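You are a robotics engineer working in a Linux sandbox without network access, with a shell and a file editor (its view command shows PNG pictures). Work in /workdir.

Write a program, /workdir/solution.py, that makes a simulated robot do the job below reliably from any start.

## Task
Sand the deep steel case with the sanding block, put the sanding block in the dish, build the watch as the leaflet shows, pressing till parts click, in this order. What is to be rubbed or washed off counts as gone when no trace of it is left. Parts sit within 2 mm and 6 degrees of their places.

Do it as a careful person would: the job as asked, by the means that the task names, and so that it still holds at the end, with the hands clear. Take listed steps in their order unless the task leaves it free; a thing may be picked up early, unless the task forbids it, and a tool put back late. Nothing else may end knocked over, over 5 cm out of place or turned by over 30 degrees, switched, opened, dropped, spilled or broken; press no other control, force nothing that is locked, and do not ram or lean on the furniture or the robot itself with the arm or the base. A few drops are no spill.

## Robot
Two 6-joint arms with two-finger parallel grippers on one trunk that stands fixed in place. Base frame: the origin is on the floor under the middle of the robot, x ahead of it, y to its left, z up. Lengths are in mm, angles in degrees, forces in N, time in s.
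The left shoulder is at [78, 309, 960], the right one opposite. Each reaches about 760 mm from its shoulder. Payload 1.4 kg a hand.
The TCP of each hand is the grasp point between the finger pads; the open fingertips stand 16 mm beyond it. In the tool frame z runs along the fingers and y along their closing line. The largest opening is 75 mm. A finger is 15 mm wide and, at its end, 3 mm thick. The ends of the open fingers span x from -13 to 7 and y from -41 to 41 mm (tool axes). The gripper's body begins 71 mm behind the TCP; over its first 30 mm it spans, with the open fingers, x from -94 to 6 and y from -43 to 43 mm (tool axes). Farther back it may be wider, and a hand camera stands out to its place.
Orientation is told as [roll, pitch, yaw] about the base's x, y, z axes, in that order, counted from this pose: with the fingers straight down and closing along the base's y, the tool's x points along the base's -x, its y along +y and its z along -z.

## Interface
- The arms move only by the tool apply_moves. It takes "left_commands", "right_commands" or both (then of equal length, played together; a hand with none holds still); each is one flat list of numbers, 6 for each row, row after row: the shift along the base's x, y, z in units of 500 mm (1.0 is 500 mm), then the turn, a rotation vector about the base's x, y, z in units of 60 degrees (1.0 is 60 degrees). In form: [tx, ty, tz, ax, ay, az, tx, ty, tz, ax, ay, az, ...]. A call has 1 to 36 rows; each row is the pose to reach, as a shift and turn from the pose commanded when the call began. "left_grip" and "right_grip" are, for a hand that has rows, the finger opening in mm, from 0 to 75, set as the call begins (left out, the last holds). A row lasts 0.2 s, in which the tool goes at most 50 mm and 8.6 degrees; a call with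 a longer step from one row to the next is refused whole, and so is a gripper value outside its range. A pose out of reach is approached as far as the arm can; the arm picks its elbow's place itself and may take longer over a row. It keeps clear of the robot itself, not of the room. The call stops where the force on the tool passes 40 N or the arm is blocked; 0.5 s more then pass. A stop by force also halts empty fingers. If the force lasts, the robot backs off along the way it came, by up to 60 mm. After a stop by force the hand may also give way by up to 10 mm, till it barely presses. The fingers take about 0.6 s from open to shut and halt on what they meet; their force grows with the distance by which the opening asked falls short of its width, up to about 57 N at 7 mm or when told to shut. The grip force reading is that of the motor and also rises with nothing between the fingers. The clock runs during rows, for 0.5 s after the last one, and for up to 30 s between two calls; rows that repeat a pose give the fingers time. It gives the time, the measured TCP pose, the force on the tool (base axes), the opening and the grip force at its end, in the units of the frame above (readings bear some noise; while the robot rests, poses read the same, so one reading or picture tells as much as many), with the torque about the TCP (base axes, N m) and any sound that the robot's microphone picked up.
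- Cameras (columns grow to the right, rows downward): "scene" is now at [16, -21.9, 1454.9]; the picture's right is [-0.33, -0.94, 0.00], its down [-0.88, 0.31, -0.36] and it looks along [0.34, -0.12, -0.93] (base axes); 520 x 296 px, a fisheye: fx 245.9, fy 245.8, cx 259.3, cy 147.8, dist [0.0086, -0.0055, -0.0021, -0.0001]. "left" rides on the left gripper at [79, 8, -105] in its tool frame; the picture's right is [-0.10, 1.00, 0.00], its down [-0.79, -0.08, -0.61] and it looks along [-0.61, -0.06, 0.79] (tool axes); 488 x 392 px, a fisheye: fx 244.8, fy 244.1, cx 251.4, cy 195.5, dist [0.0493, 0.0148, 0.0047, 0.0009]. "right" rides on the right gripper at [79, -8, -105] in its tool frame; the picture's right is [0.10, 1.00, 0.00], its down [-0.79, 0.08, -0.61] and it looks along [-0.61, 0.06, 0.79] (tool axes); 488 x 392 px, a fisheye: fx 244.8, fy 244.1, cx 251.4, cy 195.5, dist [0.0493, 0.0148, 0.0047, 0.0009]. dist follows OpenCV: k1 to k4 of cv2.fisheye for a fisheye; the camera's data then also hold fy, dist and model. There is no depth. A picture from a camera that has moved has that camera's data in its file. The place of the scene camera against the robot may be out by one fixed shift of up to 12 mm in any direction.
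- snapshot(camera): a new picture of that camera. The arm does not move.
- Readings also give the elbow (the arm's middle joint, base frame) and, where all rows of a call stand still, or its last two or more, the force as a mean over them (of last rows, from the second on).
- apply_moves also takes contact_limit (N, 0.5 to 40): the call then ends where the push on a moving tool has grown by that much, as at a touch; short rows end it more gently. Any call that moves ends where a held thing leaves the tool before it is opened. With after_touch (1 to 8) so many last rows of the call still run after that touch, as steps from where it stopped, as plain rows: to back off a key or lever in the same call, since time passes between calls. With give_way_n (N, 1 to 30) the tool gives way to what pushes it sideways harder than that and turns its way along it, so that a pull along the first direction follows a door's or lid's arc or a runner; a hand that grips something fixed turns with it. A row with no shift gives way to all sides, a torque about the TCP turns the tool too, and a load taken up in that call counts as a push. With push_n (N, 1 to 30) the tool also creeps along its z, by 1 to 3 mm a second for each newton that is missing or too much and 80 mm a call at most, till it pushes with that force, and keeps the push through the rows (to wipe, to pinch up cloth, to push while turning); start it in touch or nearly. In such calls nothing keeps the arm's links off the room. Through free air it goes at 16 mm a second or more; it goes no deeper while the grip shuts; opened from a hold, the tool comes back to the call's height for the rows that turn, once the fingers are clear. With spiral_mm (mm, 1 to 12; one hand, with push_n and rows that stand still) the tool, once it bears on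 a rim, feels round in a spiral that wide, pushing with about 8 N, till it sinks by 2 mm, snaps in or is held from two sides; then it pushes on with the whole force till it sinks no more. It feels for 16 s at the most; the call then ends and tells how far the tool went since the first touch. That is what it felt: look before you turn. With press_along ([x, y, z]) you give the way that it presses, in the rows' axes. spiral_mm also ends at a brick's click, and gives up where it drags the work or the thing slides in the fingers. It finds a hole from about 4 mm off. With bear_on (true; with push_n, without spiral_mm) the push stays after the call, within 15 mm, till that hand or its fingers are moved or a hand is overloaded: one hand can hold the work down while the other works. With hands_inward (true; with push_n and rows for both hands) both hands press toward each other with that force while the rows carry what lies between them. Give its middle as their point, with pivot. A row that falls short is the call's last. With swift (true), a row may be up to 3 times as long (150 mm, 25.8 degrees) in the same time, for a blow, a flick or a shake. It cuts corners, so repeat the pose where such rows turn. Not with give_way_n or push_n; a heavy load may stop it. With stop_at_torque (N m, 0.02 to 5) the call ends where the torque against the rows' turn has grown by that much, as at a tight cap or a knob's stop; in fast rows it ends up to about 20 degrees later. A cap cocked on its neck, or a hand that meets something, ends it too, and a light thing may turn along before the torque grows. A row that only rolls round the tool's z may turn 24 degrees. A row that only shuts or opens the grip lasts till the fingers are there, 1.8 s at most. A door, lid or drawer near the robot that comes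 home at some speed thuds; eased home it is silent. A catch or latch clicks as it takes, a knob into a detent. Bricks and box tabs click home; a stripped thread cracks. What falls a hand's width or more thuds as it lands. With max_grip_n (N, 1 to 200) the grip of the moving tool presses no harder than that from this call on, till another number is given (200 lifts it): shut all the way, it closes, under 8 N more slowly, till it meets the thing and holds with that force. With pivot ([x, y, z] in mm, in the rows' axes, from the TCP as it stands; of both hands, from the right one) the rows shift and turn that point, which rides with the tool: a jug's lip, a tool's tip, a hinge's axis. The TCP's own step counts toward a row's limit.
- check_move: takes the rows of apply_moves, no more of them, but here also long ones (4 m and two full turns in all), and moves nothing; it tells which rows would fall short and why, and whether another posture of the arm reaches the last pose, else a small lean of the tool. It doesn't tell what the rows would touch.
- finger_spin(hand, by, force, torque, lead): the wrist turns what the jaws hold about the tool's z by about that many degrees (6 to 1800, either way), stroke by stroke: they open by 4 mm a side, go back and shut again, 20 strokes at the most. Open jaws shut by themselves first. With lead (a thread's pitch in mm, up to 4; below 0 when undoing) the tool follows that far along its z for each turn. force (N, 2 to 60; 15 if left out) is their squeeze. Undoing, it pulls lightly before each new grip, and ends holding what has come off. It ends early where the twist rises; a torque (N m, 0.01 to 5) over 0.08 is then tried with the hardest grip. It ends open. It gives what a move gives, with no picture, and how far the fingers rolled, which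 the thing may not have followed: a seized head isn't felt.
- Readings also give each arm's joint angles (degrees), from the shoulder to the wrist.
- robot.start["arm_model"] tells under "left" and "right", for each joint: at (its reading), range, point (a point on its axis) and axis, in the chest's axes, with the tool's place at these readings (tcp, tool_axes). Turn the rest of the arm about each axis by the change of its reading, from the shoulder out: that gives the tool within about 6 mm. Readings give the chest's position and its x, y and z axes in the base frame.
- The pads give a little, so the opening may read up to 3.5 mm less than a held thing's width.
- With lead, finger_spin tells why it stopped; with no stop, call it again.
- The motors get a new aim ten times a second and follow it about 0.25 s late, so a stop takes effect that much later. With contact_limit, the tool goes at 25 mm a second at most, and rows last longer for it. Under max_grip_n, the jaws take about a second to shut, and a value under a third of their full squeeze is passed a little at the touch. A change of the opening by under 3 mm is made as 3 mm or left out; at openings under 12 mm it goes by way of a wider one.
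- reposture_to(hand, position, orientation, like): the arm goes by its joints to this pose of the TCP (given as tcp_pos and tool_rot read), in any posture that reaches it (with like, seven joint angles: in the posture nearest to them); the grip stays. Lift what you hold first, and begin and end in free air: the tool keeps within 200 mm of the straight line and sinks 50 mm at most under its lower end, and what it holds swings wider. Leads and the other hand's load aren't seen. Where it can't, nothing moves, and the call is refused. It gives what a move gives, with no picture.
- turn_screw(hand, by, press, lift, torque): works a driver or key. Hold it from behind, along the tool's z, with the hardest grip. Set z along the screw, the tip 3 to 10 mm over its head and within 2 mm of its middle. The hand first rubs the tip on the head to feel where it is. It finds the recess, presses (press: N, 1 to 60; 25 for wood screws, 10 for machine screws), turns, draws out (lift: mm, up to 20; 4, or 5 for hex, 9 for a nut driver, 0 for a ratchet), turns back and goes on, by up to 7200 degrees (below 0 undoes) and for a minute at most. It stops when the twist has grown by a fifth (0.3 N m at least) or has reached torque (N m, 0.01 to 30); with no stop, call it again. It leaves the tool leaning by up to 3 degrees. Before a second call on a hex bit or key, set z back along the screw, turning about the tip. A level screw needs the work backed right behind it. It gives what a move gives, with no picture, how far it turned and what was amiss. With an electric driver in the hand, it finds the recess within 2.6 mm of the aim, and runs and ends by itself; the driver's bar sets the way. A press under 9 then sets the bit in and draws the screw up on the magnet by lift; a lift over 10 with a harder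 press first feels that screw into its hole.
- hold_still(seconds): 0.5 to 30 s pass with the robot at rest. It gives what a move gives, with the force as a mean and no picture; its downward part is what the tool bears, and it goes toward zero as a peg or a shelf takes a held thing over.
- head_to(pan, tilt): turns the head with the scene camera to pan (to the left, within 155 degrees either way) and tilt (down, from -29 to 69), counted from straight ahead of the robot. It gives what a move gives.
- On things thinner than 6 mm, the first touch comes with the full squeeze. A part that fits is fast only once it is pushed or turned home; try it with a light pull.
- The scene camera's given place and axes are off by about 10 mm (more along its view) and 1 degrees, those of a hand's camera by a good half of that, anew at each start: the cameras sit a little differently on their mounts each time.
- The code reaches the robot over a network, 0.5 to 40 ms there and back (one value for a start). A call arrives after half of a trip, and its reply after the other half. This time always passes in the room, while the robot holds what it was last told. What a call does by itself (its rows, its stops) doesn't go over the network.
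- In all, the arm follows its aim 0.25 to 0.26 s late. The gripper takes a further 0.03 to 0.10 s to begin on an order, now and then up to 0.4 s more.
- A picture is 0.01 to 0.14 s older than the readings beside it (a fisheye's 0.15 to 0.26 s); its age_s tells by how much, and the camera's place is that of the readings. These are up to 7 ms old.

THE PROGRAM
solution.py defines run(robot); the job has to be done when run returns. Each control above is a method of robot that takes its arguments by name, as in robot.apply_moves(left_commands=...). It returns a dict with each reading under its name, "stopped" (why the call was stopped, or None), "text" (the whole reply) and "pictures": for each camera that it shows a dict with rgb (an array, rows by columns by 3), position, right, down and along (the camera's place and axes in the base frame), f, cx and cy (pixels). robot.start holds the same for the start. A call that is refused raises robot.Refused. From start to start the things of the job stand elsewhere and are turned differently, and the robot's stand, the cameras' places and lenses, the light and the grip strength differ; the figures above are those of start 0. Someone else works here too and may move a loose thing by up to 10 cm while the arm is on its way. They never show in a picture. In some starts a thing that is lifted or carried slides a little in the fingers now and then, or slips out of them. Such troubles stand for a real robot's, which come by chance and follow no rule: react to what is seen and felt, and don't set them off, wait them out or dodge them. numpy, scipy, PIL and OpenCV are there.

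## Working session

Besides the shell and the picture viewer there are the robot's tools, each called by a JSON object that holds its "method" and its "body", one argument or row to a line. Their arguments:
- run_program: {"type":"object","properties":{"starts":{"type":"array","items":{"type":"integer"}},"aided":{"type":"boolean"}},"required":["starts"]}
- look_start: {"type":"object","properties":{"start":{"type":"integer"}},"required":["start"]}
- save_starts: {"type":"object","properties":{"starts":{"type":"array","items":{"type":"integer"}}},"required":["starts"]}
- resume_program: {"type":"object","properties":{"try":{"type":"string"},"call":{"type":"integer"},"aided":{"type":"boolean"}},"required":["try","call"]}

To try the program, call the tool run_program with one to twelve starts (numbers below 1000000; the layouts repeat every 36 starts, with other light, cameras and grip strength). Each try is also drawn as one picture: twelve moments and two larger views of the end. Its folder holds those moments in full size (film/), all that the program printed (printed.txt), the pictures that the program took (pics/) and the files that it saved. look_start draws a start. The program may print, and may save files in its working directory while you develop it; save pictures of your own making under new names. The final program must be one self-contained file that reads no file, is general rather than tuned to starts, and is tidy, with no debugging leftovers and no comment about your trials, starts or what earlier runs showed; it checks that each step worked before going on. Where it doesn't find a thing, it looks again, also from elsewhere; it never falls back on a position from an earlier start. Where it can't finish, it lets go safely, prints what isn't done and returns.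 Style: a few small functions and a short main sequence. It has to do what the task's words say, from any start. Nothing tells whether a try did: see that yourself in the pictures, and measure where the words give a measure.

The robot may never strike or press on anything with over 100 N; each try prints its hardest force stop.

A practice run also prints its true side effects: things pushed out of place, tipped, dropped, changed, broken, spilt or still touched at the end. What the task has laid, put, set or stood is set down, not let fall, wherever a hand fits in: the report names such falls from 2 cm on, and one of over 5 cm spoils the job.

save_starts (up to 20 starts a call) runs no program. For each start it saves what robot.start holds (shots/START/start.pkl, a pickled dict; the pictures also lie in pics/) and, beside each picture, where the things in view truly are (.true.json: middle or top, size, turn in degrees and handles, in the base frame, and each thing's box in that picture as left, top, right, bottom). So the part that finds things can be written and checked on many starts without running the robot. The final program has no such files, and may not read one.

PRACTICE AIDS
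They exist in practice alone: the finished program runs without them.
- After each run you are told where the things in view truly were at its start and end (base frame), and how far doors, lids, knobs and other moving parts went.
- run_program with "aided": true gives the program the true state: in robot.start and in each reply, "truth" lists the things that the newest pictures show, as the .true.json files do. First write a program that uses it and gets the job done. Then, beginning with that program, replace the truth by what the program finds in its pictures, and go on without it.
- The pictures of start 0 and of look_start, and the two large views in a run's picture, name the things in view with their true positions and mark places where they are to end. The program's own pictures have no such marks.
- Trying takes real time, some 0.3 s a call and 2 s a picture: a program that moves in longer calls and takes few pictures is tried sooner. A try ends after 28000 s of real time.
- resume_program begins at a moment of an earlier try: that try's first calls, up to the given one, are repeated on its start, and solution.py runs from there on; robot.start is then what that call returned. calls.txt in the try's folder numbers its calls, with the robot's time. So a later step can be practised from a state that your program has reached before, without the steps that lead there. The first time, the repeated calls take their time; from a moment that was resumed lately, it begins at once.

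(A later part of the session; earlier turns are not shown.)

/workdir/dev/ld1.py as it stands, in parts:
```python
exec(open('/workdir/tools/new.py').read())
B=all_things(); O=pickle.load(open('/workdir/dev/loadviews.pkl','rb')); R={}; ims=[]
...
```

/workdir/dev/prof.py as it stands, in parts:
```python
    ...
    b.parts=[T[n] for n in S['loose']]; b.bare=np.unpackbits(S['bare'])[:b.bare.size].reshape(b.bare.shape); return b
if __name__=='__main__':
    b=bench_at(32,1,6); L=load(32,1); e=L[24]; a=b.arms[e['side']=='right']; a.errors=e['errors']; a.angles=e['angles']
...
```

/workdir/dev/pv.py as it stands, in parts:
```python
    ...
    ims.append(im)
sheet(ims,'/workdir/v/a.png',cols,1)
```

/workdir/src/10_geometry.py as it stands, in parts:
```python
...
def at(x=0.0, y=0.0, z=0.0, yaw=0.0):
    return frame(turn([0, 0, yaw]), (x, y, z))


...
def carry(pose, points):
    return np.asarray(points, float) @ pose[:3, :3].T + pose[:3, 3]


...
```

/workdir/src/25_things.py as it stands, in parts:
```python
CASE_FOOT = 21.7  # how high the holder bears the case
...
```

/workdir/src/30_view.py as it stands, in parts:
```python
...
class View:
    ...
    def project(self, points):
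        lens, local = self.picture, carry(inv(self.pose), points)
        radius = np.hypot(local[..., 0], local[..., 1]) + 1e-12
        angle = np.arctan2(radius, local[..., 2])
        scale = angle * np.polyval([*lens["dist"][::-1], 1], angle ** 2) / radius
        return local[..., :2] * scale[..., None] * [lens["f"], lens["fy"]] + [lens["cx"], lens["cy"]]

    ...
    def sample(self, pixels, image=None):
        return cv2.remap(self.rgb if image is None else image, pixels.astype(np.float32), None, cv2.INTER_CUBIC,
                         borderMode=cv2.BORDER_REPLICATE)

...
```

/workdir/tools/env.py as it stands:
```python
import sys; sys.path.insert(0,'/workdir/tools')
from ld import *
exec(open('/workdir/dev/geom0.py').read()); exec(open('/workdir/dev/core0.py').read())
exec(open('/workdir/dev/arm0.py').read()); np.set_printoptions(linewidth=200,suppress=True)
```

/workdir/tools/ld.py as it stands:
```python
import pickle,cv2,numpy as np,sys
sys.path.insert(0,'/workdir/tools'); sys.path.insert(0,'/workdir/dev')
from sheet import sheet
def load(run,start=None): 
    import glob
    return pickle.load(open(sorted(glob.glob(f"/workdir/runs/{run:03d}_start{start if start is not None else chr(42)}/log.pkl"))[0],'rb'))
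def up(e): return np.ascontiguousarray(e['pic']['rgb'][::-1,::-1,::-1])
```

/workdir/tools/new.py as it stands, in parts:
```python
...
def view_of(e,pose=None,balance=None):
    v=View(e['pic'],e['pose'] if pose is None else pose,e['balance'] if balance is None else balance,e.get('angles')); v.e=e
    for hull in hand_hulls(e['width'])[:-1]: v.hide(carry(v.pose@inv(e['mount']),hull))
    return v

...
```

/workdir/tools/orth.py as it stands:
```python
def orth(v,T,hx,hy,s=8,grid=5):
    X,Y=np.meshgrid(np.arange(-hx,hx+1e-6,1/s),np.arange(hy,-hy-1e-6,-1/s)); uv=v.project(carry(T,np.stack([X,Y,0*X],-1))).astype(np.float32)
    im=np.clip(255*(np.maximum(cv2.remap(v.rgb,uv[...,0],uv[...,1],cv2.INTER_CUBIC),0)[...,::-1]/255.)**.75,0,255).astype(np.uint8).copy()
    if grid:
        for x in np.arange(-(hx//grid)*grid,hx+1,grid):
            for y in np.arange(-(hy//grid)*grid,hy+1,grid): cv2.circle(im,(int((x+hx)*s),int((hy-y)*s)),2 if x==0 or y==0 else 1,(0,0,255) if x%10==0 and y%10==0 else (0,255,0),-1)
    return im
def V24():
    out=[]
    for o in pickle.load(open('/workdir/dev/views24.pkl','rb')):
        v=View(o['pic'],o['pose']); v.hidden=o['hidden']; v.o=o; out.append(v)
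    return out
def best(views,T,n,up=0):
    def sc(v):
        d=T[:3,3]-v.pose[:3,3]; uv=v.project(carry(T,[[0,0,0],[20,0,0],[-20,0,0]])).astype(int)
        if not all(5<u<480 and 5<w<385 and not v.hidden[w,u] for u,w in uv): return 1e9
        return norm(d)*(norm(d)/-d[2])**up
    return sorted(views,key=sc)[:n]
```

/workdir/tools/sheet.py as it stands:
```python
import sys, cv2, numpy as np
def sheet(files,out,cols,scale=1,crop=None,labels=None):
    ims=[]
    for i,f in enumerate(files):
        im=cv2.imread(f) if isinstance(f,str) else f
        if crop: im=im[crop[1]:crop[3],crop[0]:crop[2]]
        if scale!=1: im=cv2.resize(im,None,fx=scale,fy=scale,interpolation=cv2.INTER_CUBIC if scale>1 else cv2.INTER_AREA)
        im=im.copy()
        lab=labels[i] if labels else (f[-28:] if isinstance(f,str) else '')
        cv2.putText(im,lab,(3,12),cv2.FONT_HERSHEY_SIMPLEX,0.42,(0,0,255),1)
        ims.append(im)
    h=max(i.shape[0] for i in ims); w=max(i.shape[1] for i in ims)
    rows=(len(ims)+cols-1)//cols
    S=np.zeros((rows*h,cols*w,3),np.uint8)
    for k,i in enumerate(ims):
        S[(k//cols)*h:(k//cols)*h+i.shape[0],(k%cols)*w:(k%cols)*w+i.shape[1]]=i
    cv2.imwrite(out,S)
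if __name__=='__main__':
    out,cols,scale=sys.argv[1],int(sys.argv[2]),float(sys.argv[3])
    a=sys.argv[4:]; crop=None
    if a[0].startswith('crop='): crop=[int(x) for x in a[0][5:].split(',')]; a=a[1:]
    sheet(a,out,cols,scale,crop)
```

```bash
cd /workdir; for s in 159 168 146 150; do echo == $s; grep "rust_left" runs/033_start$s/log.txt | awk '{printf "%s ", $NF}' | cut -c1-400; echo; grep "MAXRSS\|END cpu" runs/033_start$s/log.txt; done; ./lg 33 159 'STEP 3' 60; cat /tmp/o3.out
```

```text
== 159
0.61 0.57 0.53 0.56 0.59 0.58 0.54 0.58 0.53 0.30 0.52 0.53 0.78 0.75 0.80 0.79 0.76 0.74 0.75 0.80 0.75 0.70 0.52 0.47 0.78 0.79 0.82 0.81 0.78 0.76 0.77 0.78 0.80 0.78 0.80 0.76 0.75 0.75 0.78 0.73 0.74 0.76 0.76 0.75 0.79 0.81 0.75 0.76 0.83 0.83 0.83 0.82 0.85 0.84 0.83 0.81 0.86 0.84 0.78 0.85 0.82 0.64 0.57 0.86 0.83 0.87 0.75 0.79 0.82 0.78 0.80 0.78 

6805.9  END cpu 184.278641114
6805.9  MAXRSS MB 500
== 168
0.62 0.65 0.57 0.56 0.56 0.55 0.53 0.51 0.55 0.64 0.53 0.55 0.76 0.77 0.74 0.77 0.79 0.74 0.76 0.11 

3450.1  END cpu 131.906228918
3450.1  MAXRSS MB 449
== 146
0.83 0.87 0.91 0.82 0.86 0.82 0.82 0.62 0.04 

2155.2  END cpu 101.78740481499999
2155.2  MAXRSS MB 419
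== 150
0.55 0.53 0.51 0.48 0.50 0.51 0.42 0.52 0.42 0.49 0.44 0.41 0.42 0.37 0.39 0.38 0.41 0.37 0.41 0.39 0.25 0.39 0.28 0.30 0.47 0.52 0.51 0.50 0.69 0.49 0.68 0.43 0.64 0.47 0.51 0.54 0.55 0.50 0.50 0.72 0.51 0.54 0.77 0.43 0.44 0.57 0.38 0.40 0.51 0.62 0.52 0.50 0.59 0.52 0.56 0.53 0.56 0.52 0.47 0.56 0.65 0.74 0.67 0.77 0.68 0.72 0.73 0.66 0.57 0.76 0.75 0.55 

7057.3  END cpu 173.488065087
7057.3  MAXRSS MB 492
 87.6 STEP 3 @29
 87.6 > sand @29
 87.6 > take sanding block 0.00 @29
 87.6 route sanding block right tool (-146.2 -83.4 24.2 y71.3 t14.0) lean 14 goal 0 cpu 0.2
 125.2 detect sanding block ok #8 0.78 q 0.82 next [] (-146.8 -80 0.5 y71 t0.2) T[-146 -81 0..22 y71 t0] E[-1.1 1 0.5 0.0d]
 125.2 look #8 right (-143.5 -83 45.2 y70.8 t13.1) holder 0.79 shift [1.4 -1.8 -0.9]
 125.2 detect sanding block any ok #8 0.78 q 0.82 next [0.23] (-146.8 -80 0.5 y71 t0.2) T[-146 -81 0..22 y71 t0] E[-1.1 1 0.5 0.0d]
 125.2 route sanding block right tool (-147 -80.4 24.6 y71 t14.2) lean 14 goal 0 cpu 0.2
 131 arrive [-0.7 -0.6 0] F [-0.6, -1.0, 0.2]
 132.1 detect sanding block ok #9 0.73 q 0.82 next [] (-146.2 -79.8 0 y71.1 t0.6) T[-146 -81 0..22 y71 t0] E[-0.4 1.3 0 0.1d]
 132.1 look #9 right (-145.4 -76.9 9.2 y71.1 t14.0) holder 0.87 shift [1 0.4 0]
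 137.4 look #10 right (-147.5 -78.7 24.4 y71.2 t13.7) holder 0.81 shift [0.4 0.1 -0.2] | load q 0.92 d [0.1 0.2 -0.1][-0.1 0.3 -0] at (-148.7 -81.5 15.3 y71.1 t1.4) T[-149 -82 15..38 y71 t1] E[0.2 0.7
 137.4 route sanding block right tool (-148.7 -82.3 40 y71.2 t13.7) lean 15 goal 0 cpu 0.0
 137.4 > rust_map @42
 149 look #11 right (9.8 1.1 102.5 y60.2 t20.0) holder 0.73 shift [-1.8 0.7 0.1] | load q 0.86 d [0.1 0 -0.1][0 0 -0] at (8.7 -0.5 93 y60.1 t4.9) T[6 -2 92..119 y60 t6] E[2 0.7 -2.1 0.1d]
 149 case (0 0 21.7 y0.5 t0.0) T[2 0 22..33 y-90 t0] E[0 0 -0.4 0.5d]
 149 < rust_map .
 149 > sand_once @47
 149 route sanding block right tool (7.1 -3.6 117.5 y60.2 t20.0) lean 15 goal 0 cpu 0.0
 149 > land right case (0 0 11.3 y0 t0.0) [1.30 1.30 4] 1.50 @47
 155.5 look #12 right (2.5 -1.1 57.2 y0.5 t15.2) holder 0.90 shift [-0.5 -1.7 -0.2] | load q 0.88 d [0 0 0][0 -0.1 -0] at (-0.2 -0.9 48 y0.4 t0.3) T[-2 -1 49..72 y1 t2] E[1.5 0 -1 -0.6d]
 160.2 arrive [-0.3 0.4 1.4] F [4.1, 4.0, 0.3]
 161.3 look #13 right (1.2 0.7 41.3 y0.4 t15.0) holder 0.85 shift [-1.3 0.5 -0.8] | load q 0.91 d [0 0 -0][0 0 0.1] at (-1.5 0.8 32.1 y0.4 t0.2) T[-4 1 33..57 y1 t1] E[2.3 -0.1 -1.9 -0.6d]
 166.4 arrive [-0.7 0 0.3] F [-0.5, 0.1, -0.3]
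 167.6 look #14 right (2.3 0.1 41.4 y0.5 t15.2) holder 0.87 shift [0.1 0.4 0.3] | load q 0.88 d [0 0 -0][0 0 0] at (-0.3 0.3 32.1 y0.5 t0.3) T[-2 0 33..57 y1 t1] E[1.4 0.2 -1.9 -0.5d]
 167.6 > rub right (0 0 33 y0.5 t0.0) 27 @62
 219.7 > sand_once @72
 219.7 route sanding block right tool (-1.9 -0.1 56.8 y0.5 t15.2) lean 15 goal 0 cpu 0.0
 219.7 > land right case (0 0 11.3 y0 t0.0) [1.30 1.30 4] 1.50 @72
 222 look #15 right (2.4 -2 55.2 y0.6 t15.0) holder 0.90 shift [0 -0.7 -0.1] | load q 0.88 d [0 0 -0][0 0 -0] at (-0.2 -1.8 45.9 y0.5 t0.3) T[-2 -2 47..70 y1 t1] E[1.6 0.2 -2.1 -0.5d]
 226.6 arrive [1.7 1 2.1] F [1.8, 3.1, -0.2]
 231.2 arrive [0.4 -0.8 1.8] F [-1.7, -2.3, -0.8]
 232.4 look #16 right (2.3 -0.9 42.8 y0.3 t15.1) holder 0.88 shift [-0.1 0.4 0.2] | load q 0.86 d [0 0 -0][0 0 -0] at (-0.2 -0.7 33.5 y0.2 t0.1) T[-2 -1 35..58 y1 t1] E[1.5 0.3 -2.5 -0.8d]
 232.4 > rub right (0 0 33 y0.5 t0.0) 27 @85
 284.7 > sand_once @95
 284.7 route sanding block right tool (-1.9 -1 58.3 y0.3 t15.1) lean 15 goal 0 cpu 0.0
 284.7 > land right case (0 0 11.3 y0 t0.0) [1.30 1.30 4] 1.50 @95
 287 look #17 right (3.3 -2 56.9 y0.4 t15.3) holder 0.90 shift [0.7 -0.8 0.3] | load q 0.91 d [0 0 0][0 0.1 -0.1] at (0.8 -1.8 47.6 y0.3 t0.2) T[-1 -2 49..72 y1 t1] E[1.6 0.3 -1.4 -0.7d]
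 292 arrive [1.4 0.1 1] F [1.9, 2.3, 0.4]
 296.6 arrive [0.2 -1 0.3] F [-5.1, -4.4, -0.6]
 297.8 look #18 right (1.5 -0.3 41 y1 t15.0) holder 0.86 shift [-0.6 0.9 -0.1] | load q 0.91 d [0 0 0][0 0 0] at (-1.1 -0.2 31.7 y0.8 t0.2) T[-3 0 33..56 y1 t1] E[1.8 -0.2 -2.3 -0.2d]
 297.8 > rub right (0 0 33 y0.5 t0.0) 27 @108
 350.5 > rust_map @118
 356.9 look #19 right (11.6 -0.6 97.1 y60.1 t19.6) holder 0.72 shift [0.3 0.7 0.3] | load q 0.88 d [0 0 -0.1][0 0.1 -0.1] at (10.6 -2.1 87.6 y59.9 t4.4) T[10 -4 87..114 y60 t6] E[-0.1 1.2 -1.5 -0.1d]
 356.9 case (0 0 21.7 y7.5 t0.0) T[2 0 22..33 y-82 t0] E[0 0.3 -0.4 -0.5d]
 356.9 < rust_map .
 356.9 = rust_left -> 0.61
 356.9 > sand_once @121
 356.9 route sanding block right tool (8.9 -5.2 112.1 y60.1 t19.6) lean 15 goal 0 cpu 0.0
 356.9 > land right case (0 0 11.3 y0 t0.0) [1.30 1.30 4] 1.50 @121
 362.9 look #20 right (3 -2.5 56.4 y7.8 t15.0) holder 0.91 shift [0.8 -1.7 0.3] | load q 0.89 d [0 0 0][0 0 0] at (0.3 -2.7 47.1 y7.6 t0.4) T[-1 -3 48..71 y8 t1] E[1.2 0.3 -1.9 -0.4d]
 367.6 arrive [-0.7 -0.2 0.9] F [1.3, 2.3, -0.1]
 368.7 look #21 right (1 0.8 41.2 y8 t15.1) holder 0.87 shift [-0.9 0.9 -0.5] | load q 0.86 d [0 0 0][0 0 -0] at (-1.6 0.7 31.9 y7.8 t0.2) T[-4 1 33..56 y8 t1] E[2.3 -0.3 -2.1 -0.2d]
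 373.7 arrive [0.3 1 2.3] F [-4.9, -4.1, -0.1]
 374.8 look #22 right (3.3 1.8 43.7 y7.8 t15.6) holder 0.88 shift [0.2 0.5 0.6] | load q 0.89 d [0 0 -0][0 0 0.1] at (0.8 1.7 34.4 y7.6 t0.4) T[-1 2 36..59 y8 t1] E[1.6 -0.4 -1.6 -0.4d]
 379.8 arrive [-0.8 -0.4 0.3] F [2.8, 3.6, 0.7]
 380.9 look #23 right (1.6 -0.5 40.9 y7.7 t15.1) holder 0.87 shift [-0.3 0.2 -0.2] | load q 0.86 d [0 0 -0][0 0.1 0] at (-1 -0.7 31.6 y7.5 t0.2) T[-3 -1 33..56 y8 t1] E[1.8 0.4 -2.4 -0.5d]
 380.9 > rub right (0 0 33 y7.5 t0.0) 27 @142
 433.3 > rust_map @152
 439 look #24 right (10.8 -1.3 94.6 y59.7 t19.2) holder 0.73 shift [-0.1 0.5 -0.1] | load q 0.88 d [0 0 0][0 0.1 -0.1] at (9.7 -3 85.2 y59.5 t3.9) T[9 -5 85..111 y60 t5] E[0.1 1.4 -1.8 -0.5d]
[(20, 12), (20, 15), (20, 24), (20, 9), (32, 1), (32, 10), (32, 2), (32, 6), (32, 9)]
```

```bash
cd /workdir; cat > dev/ru.py <<'E'
# ru.py RUN START n : rust views, top-down
exec(open('/workdir/tools/new.py').read())
def rust_views(run,st):
    return [e for e in load(run,st) if 'rust_map' in e['tag']]
def top(e,half=26,res=.2,z=2.6):
    v=view_of(e); x,y=np.mgrid[half:-half:-res,half:-half:-res]; C=e['things']['holder']@at(z=CASE_FOOT)
    return np.clip(255*(v.sample(v.project(carry(C,np.dstack([x,y,0*x+z])))).clip(0)[...,::-1]/255.)**.8,0,255).astype(np.uint8)
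if __name__=='__main__':
    ims=[];lab=[]
    for st in map(int,sys.argv[3:]):
        R=rust_views(int(sys.argv[1]),st); I=[int(i) for i in sys.argv[2].split(',')]
        for i in I: i=min(i,len(R)-1); im=top(R[i],res=.24); cv2.putText(im,f'{st}:{i} {R[i]["clock"]:.0f}s',(3,14),0,.5,(0,0,255),1); ims.append(im)
    sheet(ims,'/workdir/v/a.png',len(I),1)
E
python3 dev/ru.py 33 0,1,4,8,13,99 159 168 146 150
```

```text
(no output)
```

View /workdir/v/a.png

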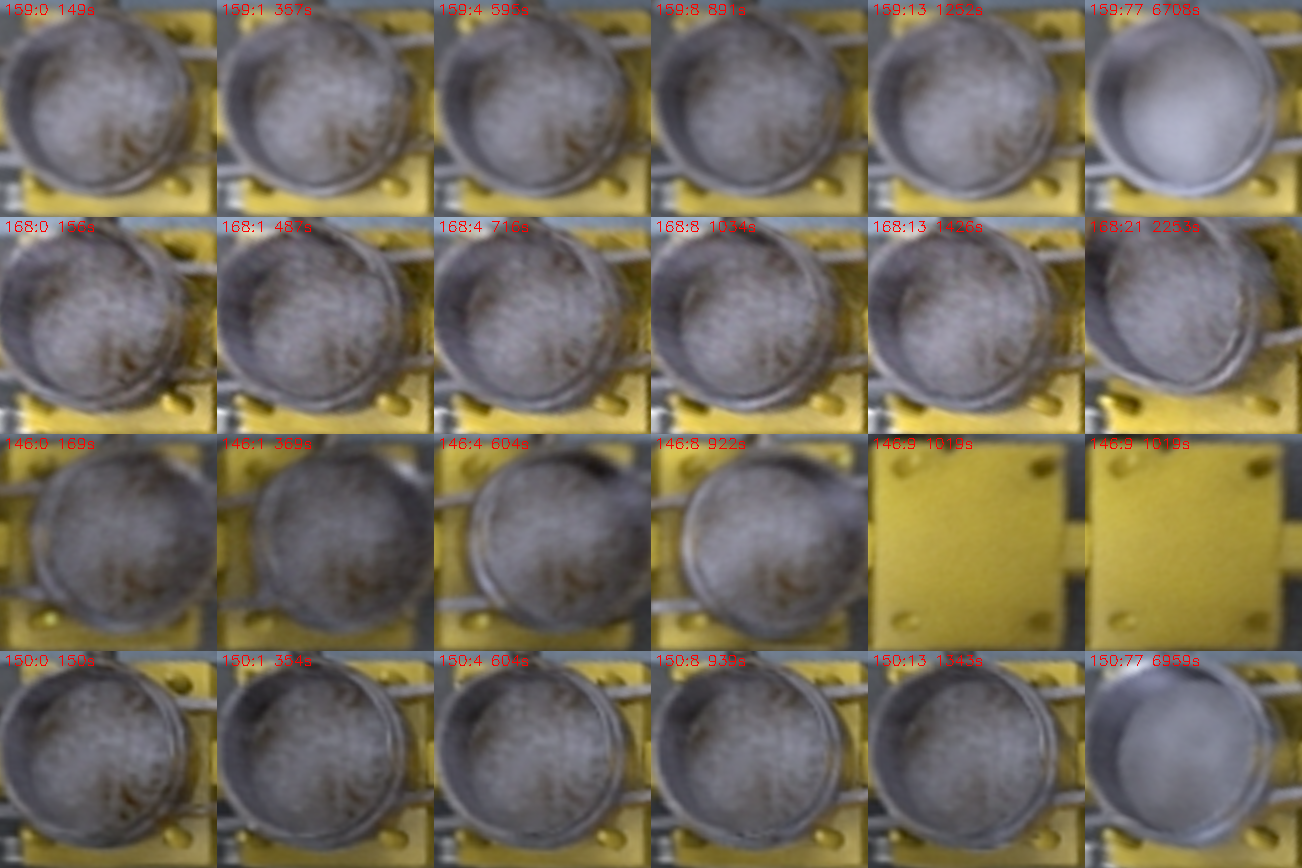

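```bash
cd /workdir; grep -l "straining\|strain\|sand\|rub" dev/e*.py; ls runs | head -22 | tr '\n' ' '; echo; cat dev/e10.py | cut -c1-260; echo ------; cat dev/e9.py | cut -c1-260 | tail -40
```

```text
dev/e1.py
dev/e10.py
dev/e13.py
dev/e2.py
dev/e3.py
dev/e4.py
dev/e5.py
dev/e6.py
dev/e9.py
003_start1 004_start24 005_start24 006_start24 007_start24 008_start24 009_start24 009_start3 010_start24 011_start24 013_start132 013_start24 013_start60 013_start96 014_start132 014_start24 014_start60 014_start96 015_start36 015_start37 015_start38 015_start39 
BLOCK=prism(box(-22,22,-12.5,12.5),0,22,(0,0,-1),None,(0,0,-1))
def run(robot):
    try: go(robot)
    finally: save()
def go(robot):
    L=Hand(robot,'left'); T={t['name']:t for t in robot.start['truth'] if 'centre' in t}
    R=Hand(robot,'right'); R.move(at(300,-350,960)@tip(0,0))
    holder=at(*T['deep steel case']['centre'][:2],TABLE)
    L.move(holder@at(0,0,150)@tip(-20,10))
    L.move(holder@at(10,0,75)@tip(-20,10))
    see_holder(L,holder,'h0',reaches=(24,16,10,6,3,2,2))
    blk=tpose(T['sanding block']); az=wrap(2*(yaw_of(blk)+20))/2-20
    L.move(at(0,0,30)@L.pose)
    L.settle(at(*blk[:2,3],TABLE+45)@tip(az,10),grip=50,tries=2)
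    v=L.look('blk'); B,q=v.fit(BLOCK,blk,sig=(6,6,3,.5,.5,3)); print(r2(B[:3,3]-blk[:3,3]),q); L.anchor(v,B,blk)
    L.settle(at(*blk[:2,3],TABLE+5)@tip(az,10),tol=.6,tries=3)
    L.move(L.pose,grip=0,hold=5,say='grip')
    held=inv(L.pose)@blk
    L.move(at(0,0,60)@L.pose)
    var={7.2:0,26.5:1,24.6:2,12.6:3}[robot.start['head pan, tilt'][0]]; A=holder@at(0,0,33.5,yaw_of(blk)-az-20+(80 if var==3 else 0))
    L.settle(at(0,0,12)@A@inv(held),tol=1,tries=2)
    sol=lambda:[carry(L.pose@held,[[x,y,z] for x in (-23,23) for y in (-13,13) for z in (0,22)])]
    see_holder(L,holder,'hb',solids=sol(),reaches=(8,5,3,2,2)); print(L.truth['sanding block'],r1((L.pose@held@at(0,0,11))[:3,3]))
    def rust():
        L.move(at(0,0,15)@A@inv(held)); L.move(A@at(-40,0,35)@inv(held)); L.look('rust'); print(L.truth['sanding block']['tilt'],L.truth['deep steel case'])
    def off(): return (inv(A)@L.pose@held)[:3,3]
    def series(N,amp,c,tilt=0,calls=2):
        d=np.eye(3)[1]; o=np.array([c,0,0]); Rt=frame(turn([0,tilt,0])); z=abs(np.radians(tilt))*18
        L.move(A@at(*o[:2],12)@inv(held)); L.fine(A@at(*o[:2],3+z)@Rt@inv(held),tol=1,tries=1)
        cmd=L.q.copy(); lead=.33*N
        def q_at(x,f):
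            q=L.joints(A@at(*(o+x*d+z*UP))@Rt@inv(held)); return q+L.bend(q,A[:3,:3]@(f*d-N*UP),held[:3,3])
        q0=q_at(0,0); L.through(cmd,[cmd+(q0-cmd)*k/3 for k in (1,2,3)]); cmd=q0
        a,b=q_at(amp,lead),q_at(-amp,-lead); ends=[]
        for i in range(calls):
            qs=[]
            for j in range(7):
                qs+=[cmd+(a-cmd)*f if not qs else qs[-1]*0+p+(a-p)*f for p in [qs[-1] if qs else cmd] for f in (.2,.5,.8,1,1)]; a,b=b,a
            L.through(cmd,qs); cmd=qs[-1]; ends.append(r1(off()))
        L.look('rub'); t=L.truth['sanding block']
        print('series',N,amp,c,tilt,ends,L.force,t['centre'],t['tilt'])
        q=L.joints(L.pose); L.through(cmd,[cmd+(q-cmd)*k/3 for k in (1,2,3)]); L.move(at(0,0,12)@L.pose)
        rust()
    rust()
    for k in range(6):
        s=(-1)**k
        series(*((6,10,0),(10,10,5*s),(6,14,4*s,3*s),(6,10,0))[var])
------
def run(robot):
    try: go(robot)
    finally: save()
def go(robot):
    L=Hand(robot,'left'); T={t['name']:t for t in robot.start['truth'] if 'centre' in t}
    R=Hand(robot,'right'); R.move(at(300,-350,960)@tip(0,0))
    holder=at(*T['deep steel case']['centre'][:2],TABLE)
    L.move(holder@at(0,0,150)@tip(-20,10))
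    L.move(holder@at(10,0,75)@tip(-20,10))
    see_holder(L,holder,'h0',reaches=(24,16,10,6,3,2,2))
    blk=tpose(T['sanding block']); az=wrap(2*(yaw_of(blk)+20))/2-20
    L.move(at(0,0,30)@L.pose)
    L.settle(at(*blk[:2,3],TABLE+45)@tip(az,10),grip=50,tries=2)
    v=L.look('blk'); B,q=v.fit(BLOCK,blk,sig=(6,6,3,.5,.5,3)); print(r2(B[:3,3]-blk[:3,3]),q); L.anchor(v,B,blk)
    L.settle(at(*blk[:2,3],TABLE+5)@tip(az,10),tol=.6,tries=3)
    L.move(L.pose,grip=0,hold=5,say='grip')
    held=inv(L.pose)@blk
    L.move(at(0,0,60)@L.pose)
    A=holder@at(0,0,33.5,yaw_of(blk)-az-20)
    L.settle(at(0,0,12)@A@inv(held),tol=1,tries=2)
    sol=lambda:[carry(L.pose@held,[[x,y,z] for x in (-23,23) for y in (-13,13) for z in (0,22)])]
    see_holder(L,holder,'hb',solids=sol(),reaches=(8,5,3,2,2)); print(L.truth['sanding block'],r1((L.pose@held@at(0,0,11))[:3,3]))
    def rust():
        L.move(at(0,0,15)@A@inv(held)); L.settle(at(38,-14,35)@A@inv(held),tries=2); L.look('rust'); print(L.truth['sanding block']['tilt'],L.truth['deep steel case'])
    def off(): return (inv(A)@L.pose@held)[:3,3]
    def series(N,axis,amp,c,n):
        d=np.eye(3)[axis]; o=np.eye(3)[1-axis]*c
        L.move(A@at(*o[:2],12)@inv(held)); L.settle(A@at(*o[:2],3)@inv(held),tol=1,tries=2)
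        cmd=L.q.copy(); lead=.7*N; path=0; last=off(); ends=[]
        def q_at(x,f):
            q=L.joints(A@at(*(o+x*d))@inv(held)); return q+L.bend(q,A[:3,:3]@(f*d-N*UP),held[:3,3])
        q=q_at(0,0); L.through(cmd,[cmd+(q-cmd)*k/3 for k in (1,2,3)]); cmd=q; sg=1
        for i in range(n):
            q=q_at(sg*amp,sg*lead); L.through(cmd,[cmd+(q-cmd)*k/4 for k in (1,2,3,4)]); cmd=q
            x=off(); path+=norm((x-last)[:2]); last=x; ends.append(x[axis]); lead+=.04*(amp-sg*x[axis]); lead=min(lead,1.6*N+1); sg=-sg
        print('series',N,axis,amp,c,'path',r1(path),'lead',r2(lead),r1(ends[:6]),r1(ends[-4:]),r1(x),L.force)
        q=L.joints(at(0,0,0)@L.pose); L.through(cmd,[cmd+(q-cmd)*k/3 for k in (1,2,3)]); L.move(at(0,0,12)@L.pose)
        rust()
    rust()
    for a in ((3,0,8,0),(8,0,8,0),(3,0,14,0),(3,1,10,0),(3,0,8,12),(3,0,8,-12),(8,0,8,12),(8,1,10,0)): series(*a,30)
```

```bash
cd /workdir; for s in 146 168; do echo == $s; grep -B3 -A1 "TEXT" runs/033_start$s/log.txt | grep -v "^--" | sed 's/  */ /g' | cut -c1-210 | head -24; done
```

```text
== 146
 936.0 arrive [-0.3 -1.5 1.5] F [-6.8, 4.7, 0.7]
 937.1 look #47 left (1.1 -2.4 41.9 y-53.8 t16.1) holder 0.61 shift [0.5 0.5 0.4] | load q 0.84 d [0.1 -0 0.2][-0 -0.3 0.1] at (-0.4 -0.4 33.5 y-53.2 t0.4) T[-3 0 34..57 y126 t2] E[2.4 -0.4 -1.5 0.8d]
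 937.1 > rub left (0.0 0.0 33.0 y-53.5 t0.0) 27 @326
 941.6 TEXT ["left hand out of reach, approached as far as the arm can: row 10 (row 10: the arm would meet the robot's body; short by 9.0 mm and 3.0 degrees)"] [1.5, -2.3, 1.3] width 24.0
 948.0 ! rub Trouble('the block caught on the case')
1173.7 arrive [-0.1 0.6 -0.2] F [2.8, -2.5, -0.2]
1174.8 look #58 left (2.6 0.1 40.2 y-12.4 t17.3) holder 0.89 shift [0.1 -0.2 0] | load q 0.93 d [-0 -0 0.1][-0 -0 -0.2] at (0.1 0.5 31.4 y-12.2 t0.2) T[-2 0 31..55 y168 t2] E[1.9 0.5 -0.6 -0.2d]
1174.8 > rub left (0.0 0.0 33.0 y-12.0 t0.0) 27 @421
1182.2 TEXT ['stopped in row 26 (left hand): the force on the tool passed its limit at 40 N (the readings are from after the stop); the commanded pose is now the measured one'] [0.7, -0.1, -0.2] width 24.0
1186.3 ! rub Trouble('the block caught on the case')
== 168
 218.4 arrive [-0.5 -0.4 0.8] F [-2.7, -2.9, 0.3]
 219.6 look #20 right (2.7 1.2 41.4 y30.7 t20.5) holder 0.89 shift [-0.1 -0.2 -0.1] | load q 0.89 d [0.1 -0 -0.1][-0.1 0 0.2] at (-0.4 -0.6 32.1 y30.7 t0.4) T[-3 -2 34..56 y-149 t0] E[2.3 1.4 -1.9 -0.3d]
 219.6 > rub right (0.0 0.0 33.0 y30.5 t0.0) 27 @102
 223.9 TEXT ["right hand out of reach, approached as far as the arm can: row 10 (row 10: the arm would meet the robot's body; short by 5.0 mm and 2.0 degrees)"] [0.6, 0.5, 4.6] width 24.2
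 229.9 ! rub Trouble('the block caught on the case')
1889.9 arrive [-0.4 1.3 1.1] F [0.8, 0.0, 1.0]
1891.0 look #101 right (1.1 2.1 45.4 y37.5 t21.8) holder 0.89 shift [-0.1 -0.1 -0.2] | load q 0.88 d [0 -0 -0.1][0 -0.1 -0.2] at (-0.3 1.3 32.3 y37.1 t0.2) T[-2 0 33..56 y-142 t1] E[1.5 1.2 -1.7 -0.9d]
1891.0 > rub right (0.0 0.0 33.0 y37.5 t0.0) 27 @725
1920.0 TEXT ['stopped in row 18 (right hand): the force on the tool passed its limit at 40 N (the readings are from after the stop); the commanded pose is now the measured one'] [1.6, 2.3, 0.0] width 24.2
1924.5 ! rub Trouble('the block caught on the case')
2156.9 arrive [-1 -0.7 0.6] F [-2.0, -1.8, 0.0]
2158.0 look #114 right (0.4 0.5 45.2 y37.6 t20.9) holder 0.89 shift [-0.2 0.5 0.1] | load q 0.88 d [0.1 -0 0][-0 0.1 -0] at (-0.8 -0.3 32.2 y37.5 t0.2) T[-3 -1 33..56 y-142 t0] E[2.0 0.8 -1.8 -0.5d]
2158.0 > rub right (0.0 0.0 33.0 y37.5 t0.0) 27 @825
2162.6 TEXT ["right hand out of reach, approached as far as the arm can: row 10 (row 10: the arm would meet the robot's body; short by 5.0 mm and 2.0 degrees)"] [0.8, -1.2, 6.6] width 24.2
2168.5 ! rub Trouble('the block caught on the case')
2280.2 arrive [1 1.2 5.9] F [-3.4, -4.0, 1.4]
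2281.4 look #121 right (0.8 0.8 50.6 y61.9 t21.7) holder 0.77 shift [-0.1 -0.1 0.1] | load q 0.86 d [0 -0 -0][-0 -0 -0] at (0.0 -0.3 37.5 y61.7 t0.7) T[-1 -2 38..61 y-118 t1] E[0.7 1.6 -0.5 -0.3d]
2281.4 > rub right (0.0 0.0 33.0 y61.5 t0.0) 27 @891
2286.2 TEXT ["right hand out of reach, approached as far as the arm can: row 11 (row 11: the arm would meet the robot's body; short by 22.0 mm and 8.0 degrees)"] [0.3, -0.6, 2.4] width 24.2
2292.6 ! rub Trouble('the block caught on the case')
2460.3 arrive [-0.2 0.7 1.6] F [-3.4, -3.2, -0.6]
2461.5 look #129 right (0.5 0.8 46.3 y31.9 t21.1) holder 0.87 shift [-0.3 0.2 0.1] | load q 0.91 d [0 0 0][0 -0 -0.1] at (-0.7 0.3 33.2 y31.7 t0.1) T[-3 -1 35..57 y-148 t0] E[2.1 1.3 -1.8 -0.3d]
2461.5 > rub right (0.0 0.0 33.0 y31.5 t0.0) 27 @976
2465.9 TEXT ["right hand out of reach, approached as far as the arm can: row 10 (row 10: the arm would meet the robot's body; short by 6.0 mm and 2.0 degrees)"] [1.8, 0.4, 3.9] width 24.2
```

```bash
cd /workdir; cat tools/ld.py; for s in 24 60 96 132; do echo == $s; grep -h "series" runs/013_start$s/printed.txt | cut -c1-200; done; grep -h series runs/011_start24/printed.txt | cut -c1-200; cat dev/rust.py | head -30; ls runs/013_start24 runs/013_start24/film | head -30
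```

```text
import pickle,cv2,numpy as np,sys
sys.path.insert(0,'/workdir/tools'); sys.path.insert(0,'/workdir/dev')
from sheet import sheet
def load(run,start=None): 
    import glob
    return pickle.load(open(sorted(glob.glob(f"/workdir/runs/{run:03d}_start{start if start is not None else chr(42)}/log.pkl"))[0],'rb'))
def up(e): return np.ascontiguousarray(e['pic']['rgb'][::-1,::-1,::-1])
== 24
series 6 10 0 0 [array([-0.9,  9.6,  0. ]), array([ -1.9, -12.3,   0.3])] [-0.2 -1.2  6.1] [477.0, 107.0, 785.0] 0
series 6 10 0 0 [array([-4.,  8., -0.]), array([-5. , -8.6,  0.3])] [-0.5 -1.6  6.8] [478.0, 103.0, 785.0] 0
series 6 10 0 0 [array([-4.4,  9. ,  0.1]), array([ -4.7, -11.8,   0.7])] [ 6.1 -4.   4.1] [479.0, 107.0, 785.0] 0
series 6 10 0 0 [array([-4.1, 10.9,  0.1]), array([ -3.1, -11.9,   0.4])] [ 0.7 -2.2  5.5] [478.0, 107.0, 785.0] 1
series 6 10 0 0 [array([-4.2,  9.5, -0.1]), array([ -3.8, -11.7,   0.1])] [-1.  -1.4  6.2] [478.0, 107.0, 785.0] 0
series 6 10 0 0 [array([-3.5,  8.6, -0.1]), array([ -4.6, -12. ,   0.1])] [-3.6 -0.7  4.8] [479.0, 106.0, 785.0] 0
== 60
series 10 10 5 0 [array([2.7, 7.8, 1. ]), array([  1.3, -11.2,   1. ])] [-1.2 -3.8  9. ] [479.0, 97.0, 785.0] 0
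series 10 10 -5 0 [array([-7.3,  9. ,  0.7]), array([ -7.4, -10.9,   1.1])] [-1.5 -2.9  8.7] [486.0, 93.0, 785.0] 0
series 10 10 5 0 [array([3.3, 8.4, 0.6]), array([  1.7, -11.5,   0.6])] [-1.2 -2.5 10. ] [478.0, 97.0, 785.0] 0
series 10 10 -5 0 [array([-7.2,  9.1,  0.2]), array([-7.9, -7.9,  0.6])] [ 0.5 -3.5 10.1] [486.0, 90.0, 785.0] 0
series 10 10 5 0 [array([1.3, 9.7, 0.5]), array([  1. , -10.8,   0.4])] [-2.4 -3.4  9.4] [478.0, 96.0, 785.0] 0
series 10 10 -5 0 [array([-7.7,  6. , -0.1]), array([ -8.6, -10.8,   0.4])] [ 1.3 -4.9 10.2] [487.0, 92.0, 785.0] 0
== 96
series 6 14 4 3 [array([ 7.7, 15.2,  1. ]), array([  5.7, -15. ,   1.2])] [-0.5 -1.3  5.9] [467.0, 113.0, 785.0] 0
series 6 14 -4 -3 [array([-10.9,  14.1,   2.2]), array([-11.9, -11.8,   2.8])] [ 2.7 -3.6  5.7] [484.0, 103.0, 785.0] 2
series 6 14 4 3 [array([ 9. , 14.2,  2. ]), array([  7.3, -14.6,   1.9])] [ 0.4 -2.   5.2] [466.0, 114.0, 785.0] 0
series 6 14 -4 -3 [array([-10.5,  14.7,   2.3]), array([-11.7, -13.8,   2.5])] [-0.8 -1.3  4.7] [485.0, 105.0, 785.0] 3
series 6 14 4 3 [array([ 7.8, 14.6,  1.4]), array([  6.5, -13.7,   1.7])] [-1.7 -2.   6.6] [466.0, 112.0, 785.0] 0
series 6 14 -4 -3 [array([-12.,  12.,   2.]), array([-12.6, -12.6,   2. ])] [ 0.2 -2.7  5.4] [485.0, 104.0, 785.0] 4
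== 132
series 6 10 0 0 [array([-0.9,  4.2,  2.3]), array([-1.8, -6.5,  2.7])] [ 3.4 -1.5  7.9] [467.0, 107.0, 785.0] 2
series 6 10 0 0 [array([-1.6,  3.9,  2.2]), array([-4.1, -1.5,  2.8])] [ 4.4 -1.6  7.8] [473.0, 106.0, 785.0] 3
series 6 10 0 0 [array([-2.3,  5.3,  2.3]), array([-4.2, -0.6,  2.9])] [ 3.5 -1.1  6.6] [473.0, 105.0, 785.0] 3
series 6 10 0 0 [array([-1.8,  5.2,  2.2]), array([-3.8, -0.9,  2.5])] [ 4.2 -1.4  7.8] [473.0, 105.0, 785.0] 4
series 6 10 0 0 [array([-2.1,  5.9,  2. ]), array([-3.5, -0.2,  2.4])] [ 4.1 -2.3  8.2] [473.0, 105.0, 785.0] 3
series 6 10 0 0 [array([-2.9,  5.4,  2.2]), array([-3.6, -7.2,  2.4])] [ 3.2 -1.4  7.8] [468.0, 109.0, 785.0] 2
series 3 0 8 0 path 525.5 lead 0.94 [ 10.5 -18.5  -2.5 -20.1  -2.9 -19.3] [  4.4 -14.7   6.5 -12.6] [-12.6  -0.6   1.7] [-5.   1.7  2.4]
series 8 0 8 0 path 493.3 lead 5.55 [22.6  7.5 23.8  7.3 22.7  7.4] [20.9  6.6 23.6  6.4] [ 6.4 -1.6  0. ] [-0.1  0.6  9.4]
series 3 0 14 0 path 716.8 lead 4.72 [20.2  7.7 22.   7.2 27.   7.3] [32.9  6.5 34.7  6.2] [ 6.2 -1.1  0.9] [-0.2  1.6  3.7]
series 3 1 10 0 path 634.8 lead 1.24 [ 14.2  -9.4  16.2 -10.7  12.9 -12.2] [ 11.4 -11.2  11.6  -9. ] [-5.8 -9.   1.4] [-3.7 -0.3  4.4]
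series 3 0 8 12 path 521.2 lead 1.03 [  6.9 -20.    6.6 -17.9   4.4 -14.2] [  3.  -12.6   1.7 -13.1] [-13.1  14.5   1. ] [-3.9  2.5  1.5]
series 3 0 8 -12 path 527.2 lead 0.92 [ 10.5 -19.2   5.8 -16.1   5.5 -15.9] [  2.8 -11.9   4.4 -12.2] [-12.2 -14.5   1.6] [-2.7  0.7  0.8]
series 8 0 8 12 path 625.2 lead 2.42 [ 10.  -34.7   6.4 -28.3   6.7 -22.6] [  3.1 -13.1  -0.7 -14.2] [-14.2  11.4  -0.2] [-8.4  3.5  6.6]
series 8 1 10 0 path 741.0 lead 2.61 [ 28.7 -22.6  19.9 -16.   13.1 -14.6] [10.9 -8.7 11.8 -8.2] [-7.5 -8.2  0.4] [ 3.9 -6.6  6.8]
exec(open('/workdir/tools/env.py').read())
CASEM=np.vstack([prism(circle(22),24,30,(-.4,-.4,1),None,(-.4,-.4,1))])
ims=[]; ref=None
for run in sys.argv[1:]:
  ref=None
  for e in load(*map(int,run.split("."))):
    if e['tag']!='rust': continue
    v=View(e['pic'],e['error']@e['read']@e['mount']); t=e['truth']['deep steel case']
    h=at(*t['centre'][:2],740); T,q=v.fit(HOLDER,h,solids=[CASE],reaches=(12,8,5,3,2,2))
    T,q2=v.fit(CASEM,T@at(0,0,0,t['yaw']+90),sig=(2,2,.01,.01,.01,.01),reaches=(4,3,2,2))
    g=np.mgrid[32:-32:-.2,32:-32:-.2].transpose(1,2,0); P=carry(T,np.dstack([g,np.full(g.shape[:2],24.)]))
    uv=v.project(P).astype(np.float32); im=cv2.remap(v.rgb,uv[...,0],uv[...,1],cv2.INTER_CUBIC)
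    b=cv2.GaussianBlur(im,(0,0),3); c=(b[...,0]-b[...,2])/(b[...,0]+b[...,2]); r=norm(g,axis=2); m=(r<17).astype(np.float32)
    hp=c-cv2.GaussianBlur(c*m,(0,0),15)/(cv2.GaussianBlur(m,(0,0),15)+1e-6)
    if ref is None: ref=hp
    a=np.degrees(np.arctan2(g[...,1],g[...,0])); out=[]
    for k in range(0,360,45):
        s=(abs(wrap(a-k))<25)&(r<16.5)&(r>6); out.append((hp[s]*ref[s]).sum()/(ref[s]**2).sum())
    print(run,r2(q),r2(q2),r2(out))
    ims.append(np.clip(im[...,::-1]*170/np.median(im[r<15]),0,255).astype(np.uint8))
sheet(ims,'v/a.png',min(len(ims),7),1)
runs/013_start24:
calls.txt
film
film.png
log.pkl
pics
printed.txt
solution.py

runs/013_start24/film:
00_0s.png
01_12s.png
02_28s.png
03_44s.png
04_62s.png
05_74s.png
06_94s.png
07_112s.png
08_128s.png
09_145s.png
10_162s.png
11_174s.png
```

```bash
cd /workdir; python3 dev/rust.py 13.24 13.60 13.96 13.132 2>&1 | cut -c1-120
```

```text
/workdir/dev/rust.py:13: RuntimeWarning: invalid value encountered in divide
  b=cv2.GaussianBlur(im,(0,0),3); c=(b[...,0]-b[...,2])/(b[...,0]+b[...,2]); r=norm(g,axis=2); m=(r<17).astype(np.float3
13.24 0.75 0.75 [1. 1. 1. 1. 1. 1. 1. 1.]
13.24 0.73 0.71 [1.15 1.03 0.99 0.99 1.02 0.99 1.   0.97]
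13.24 0.74 0.69 [0.94 0.54 0.65 1.   1.01 0.98 0.97 0.98]
13.24 0.74 0.69 [0.58 0.49 0.52 0.69 0.89 0.93 0.89 0.47]
13.24 0.73 0.69 [0.33 0.48 0.47 0.75 0.85 0.9  0.82 0.32]
13.24 0.74 0.75 [0.32 0.51 0.55 0.71 0.85 0.91 0.8  0.33]
13.24 0.73 0.73 [0.2  0.29 0.43 0.6  0.67 0.85 0.69 0.21]
13.60 0.7 0.62 [1. 1. 1. 1. 1. 1. 1. 1.]
13.60 0.7 0.69 [0.51 0.88 0.86 0.99 0.94 0.97 0.91 0.5 ]
13.60 0.68 0.69 [0.55 0.9  0.9  1.04 1.04 0.95 0.93 0.53]
13.60 0.7 0.65 [0.29 0.84 0.81 0.79 0.4  0.36 0.6  0.28]
13.60 0.69 0.71 [0.22 0.78 0.73 0.81 0.4  0.34 0.57 0.2 ]
13.60 0.65 0.75 [0.12 0.78 0.8  0.79 0.35 0.33 0.5  0.12]
13.60 0.72 0.73 [0.13 0.76 0.74 0.81 0.38 0.31 0.52 0.11]
13.96 0.78 0.65 [1. 1. 1. 1. 1. 1. 1. 1.]
13.96 0.78 0.75 [1.04 0.96 0.91 0.79 0.93 0.96 0.98 1.02]
13.96 0.78 0.71 [0.35 0.84 0.81 0.76 0.92 0.92 0.88 0.26]
13.96 0.79 0.62 [0.31 0.78 0.72 0.52 0.32 0.33 0.59 0.26]
13.96 0.77 0.75 [0.18 0.73 0.59 0.48 0.28 0.29 0.56 0.15]
13.96 0.8 0.71 [0.26 0.74 0.67 0.42 0.26 0.29 0.51 0.17]
13.96 0.8 0.73 [0.12 0.69 0.57 0.43 0.24 0.27 0.48 0.11]
13.132 0.66 0.62 [1. 1. 1. 1. 1. 1. 1. 1.]
13.132 0.68 0.73 [1.01 1.02 1.02 0.91 0.97 1.02 1.   1.  ]
13.132 0.75 0.6 [0.96 0.99 0.98 0.98 1.11 0.99 0.98 1.03]
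13.132 0.67 0.62 [0.92 0.99 0.97 0.96 0.99 1.   0.98 0.97]
13.132 0.68 0.58 [0.87 0.9  0.96 0.79 0.87 0.94 0.92 0.98]
13.132 0.68 0.75 [0.9  0.96 0.83 0.76 0.84 0.95 0.93 0.96]
13.132 0.68 0.69 [0.9  0.49 0.58 0.66 0.44 0.35 0.59 0.98]
```

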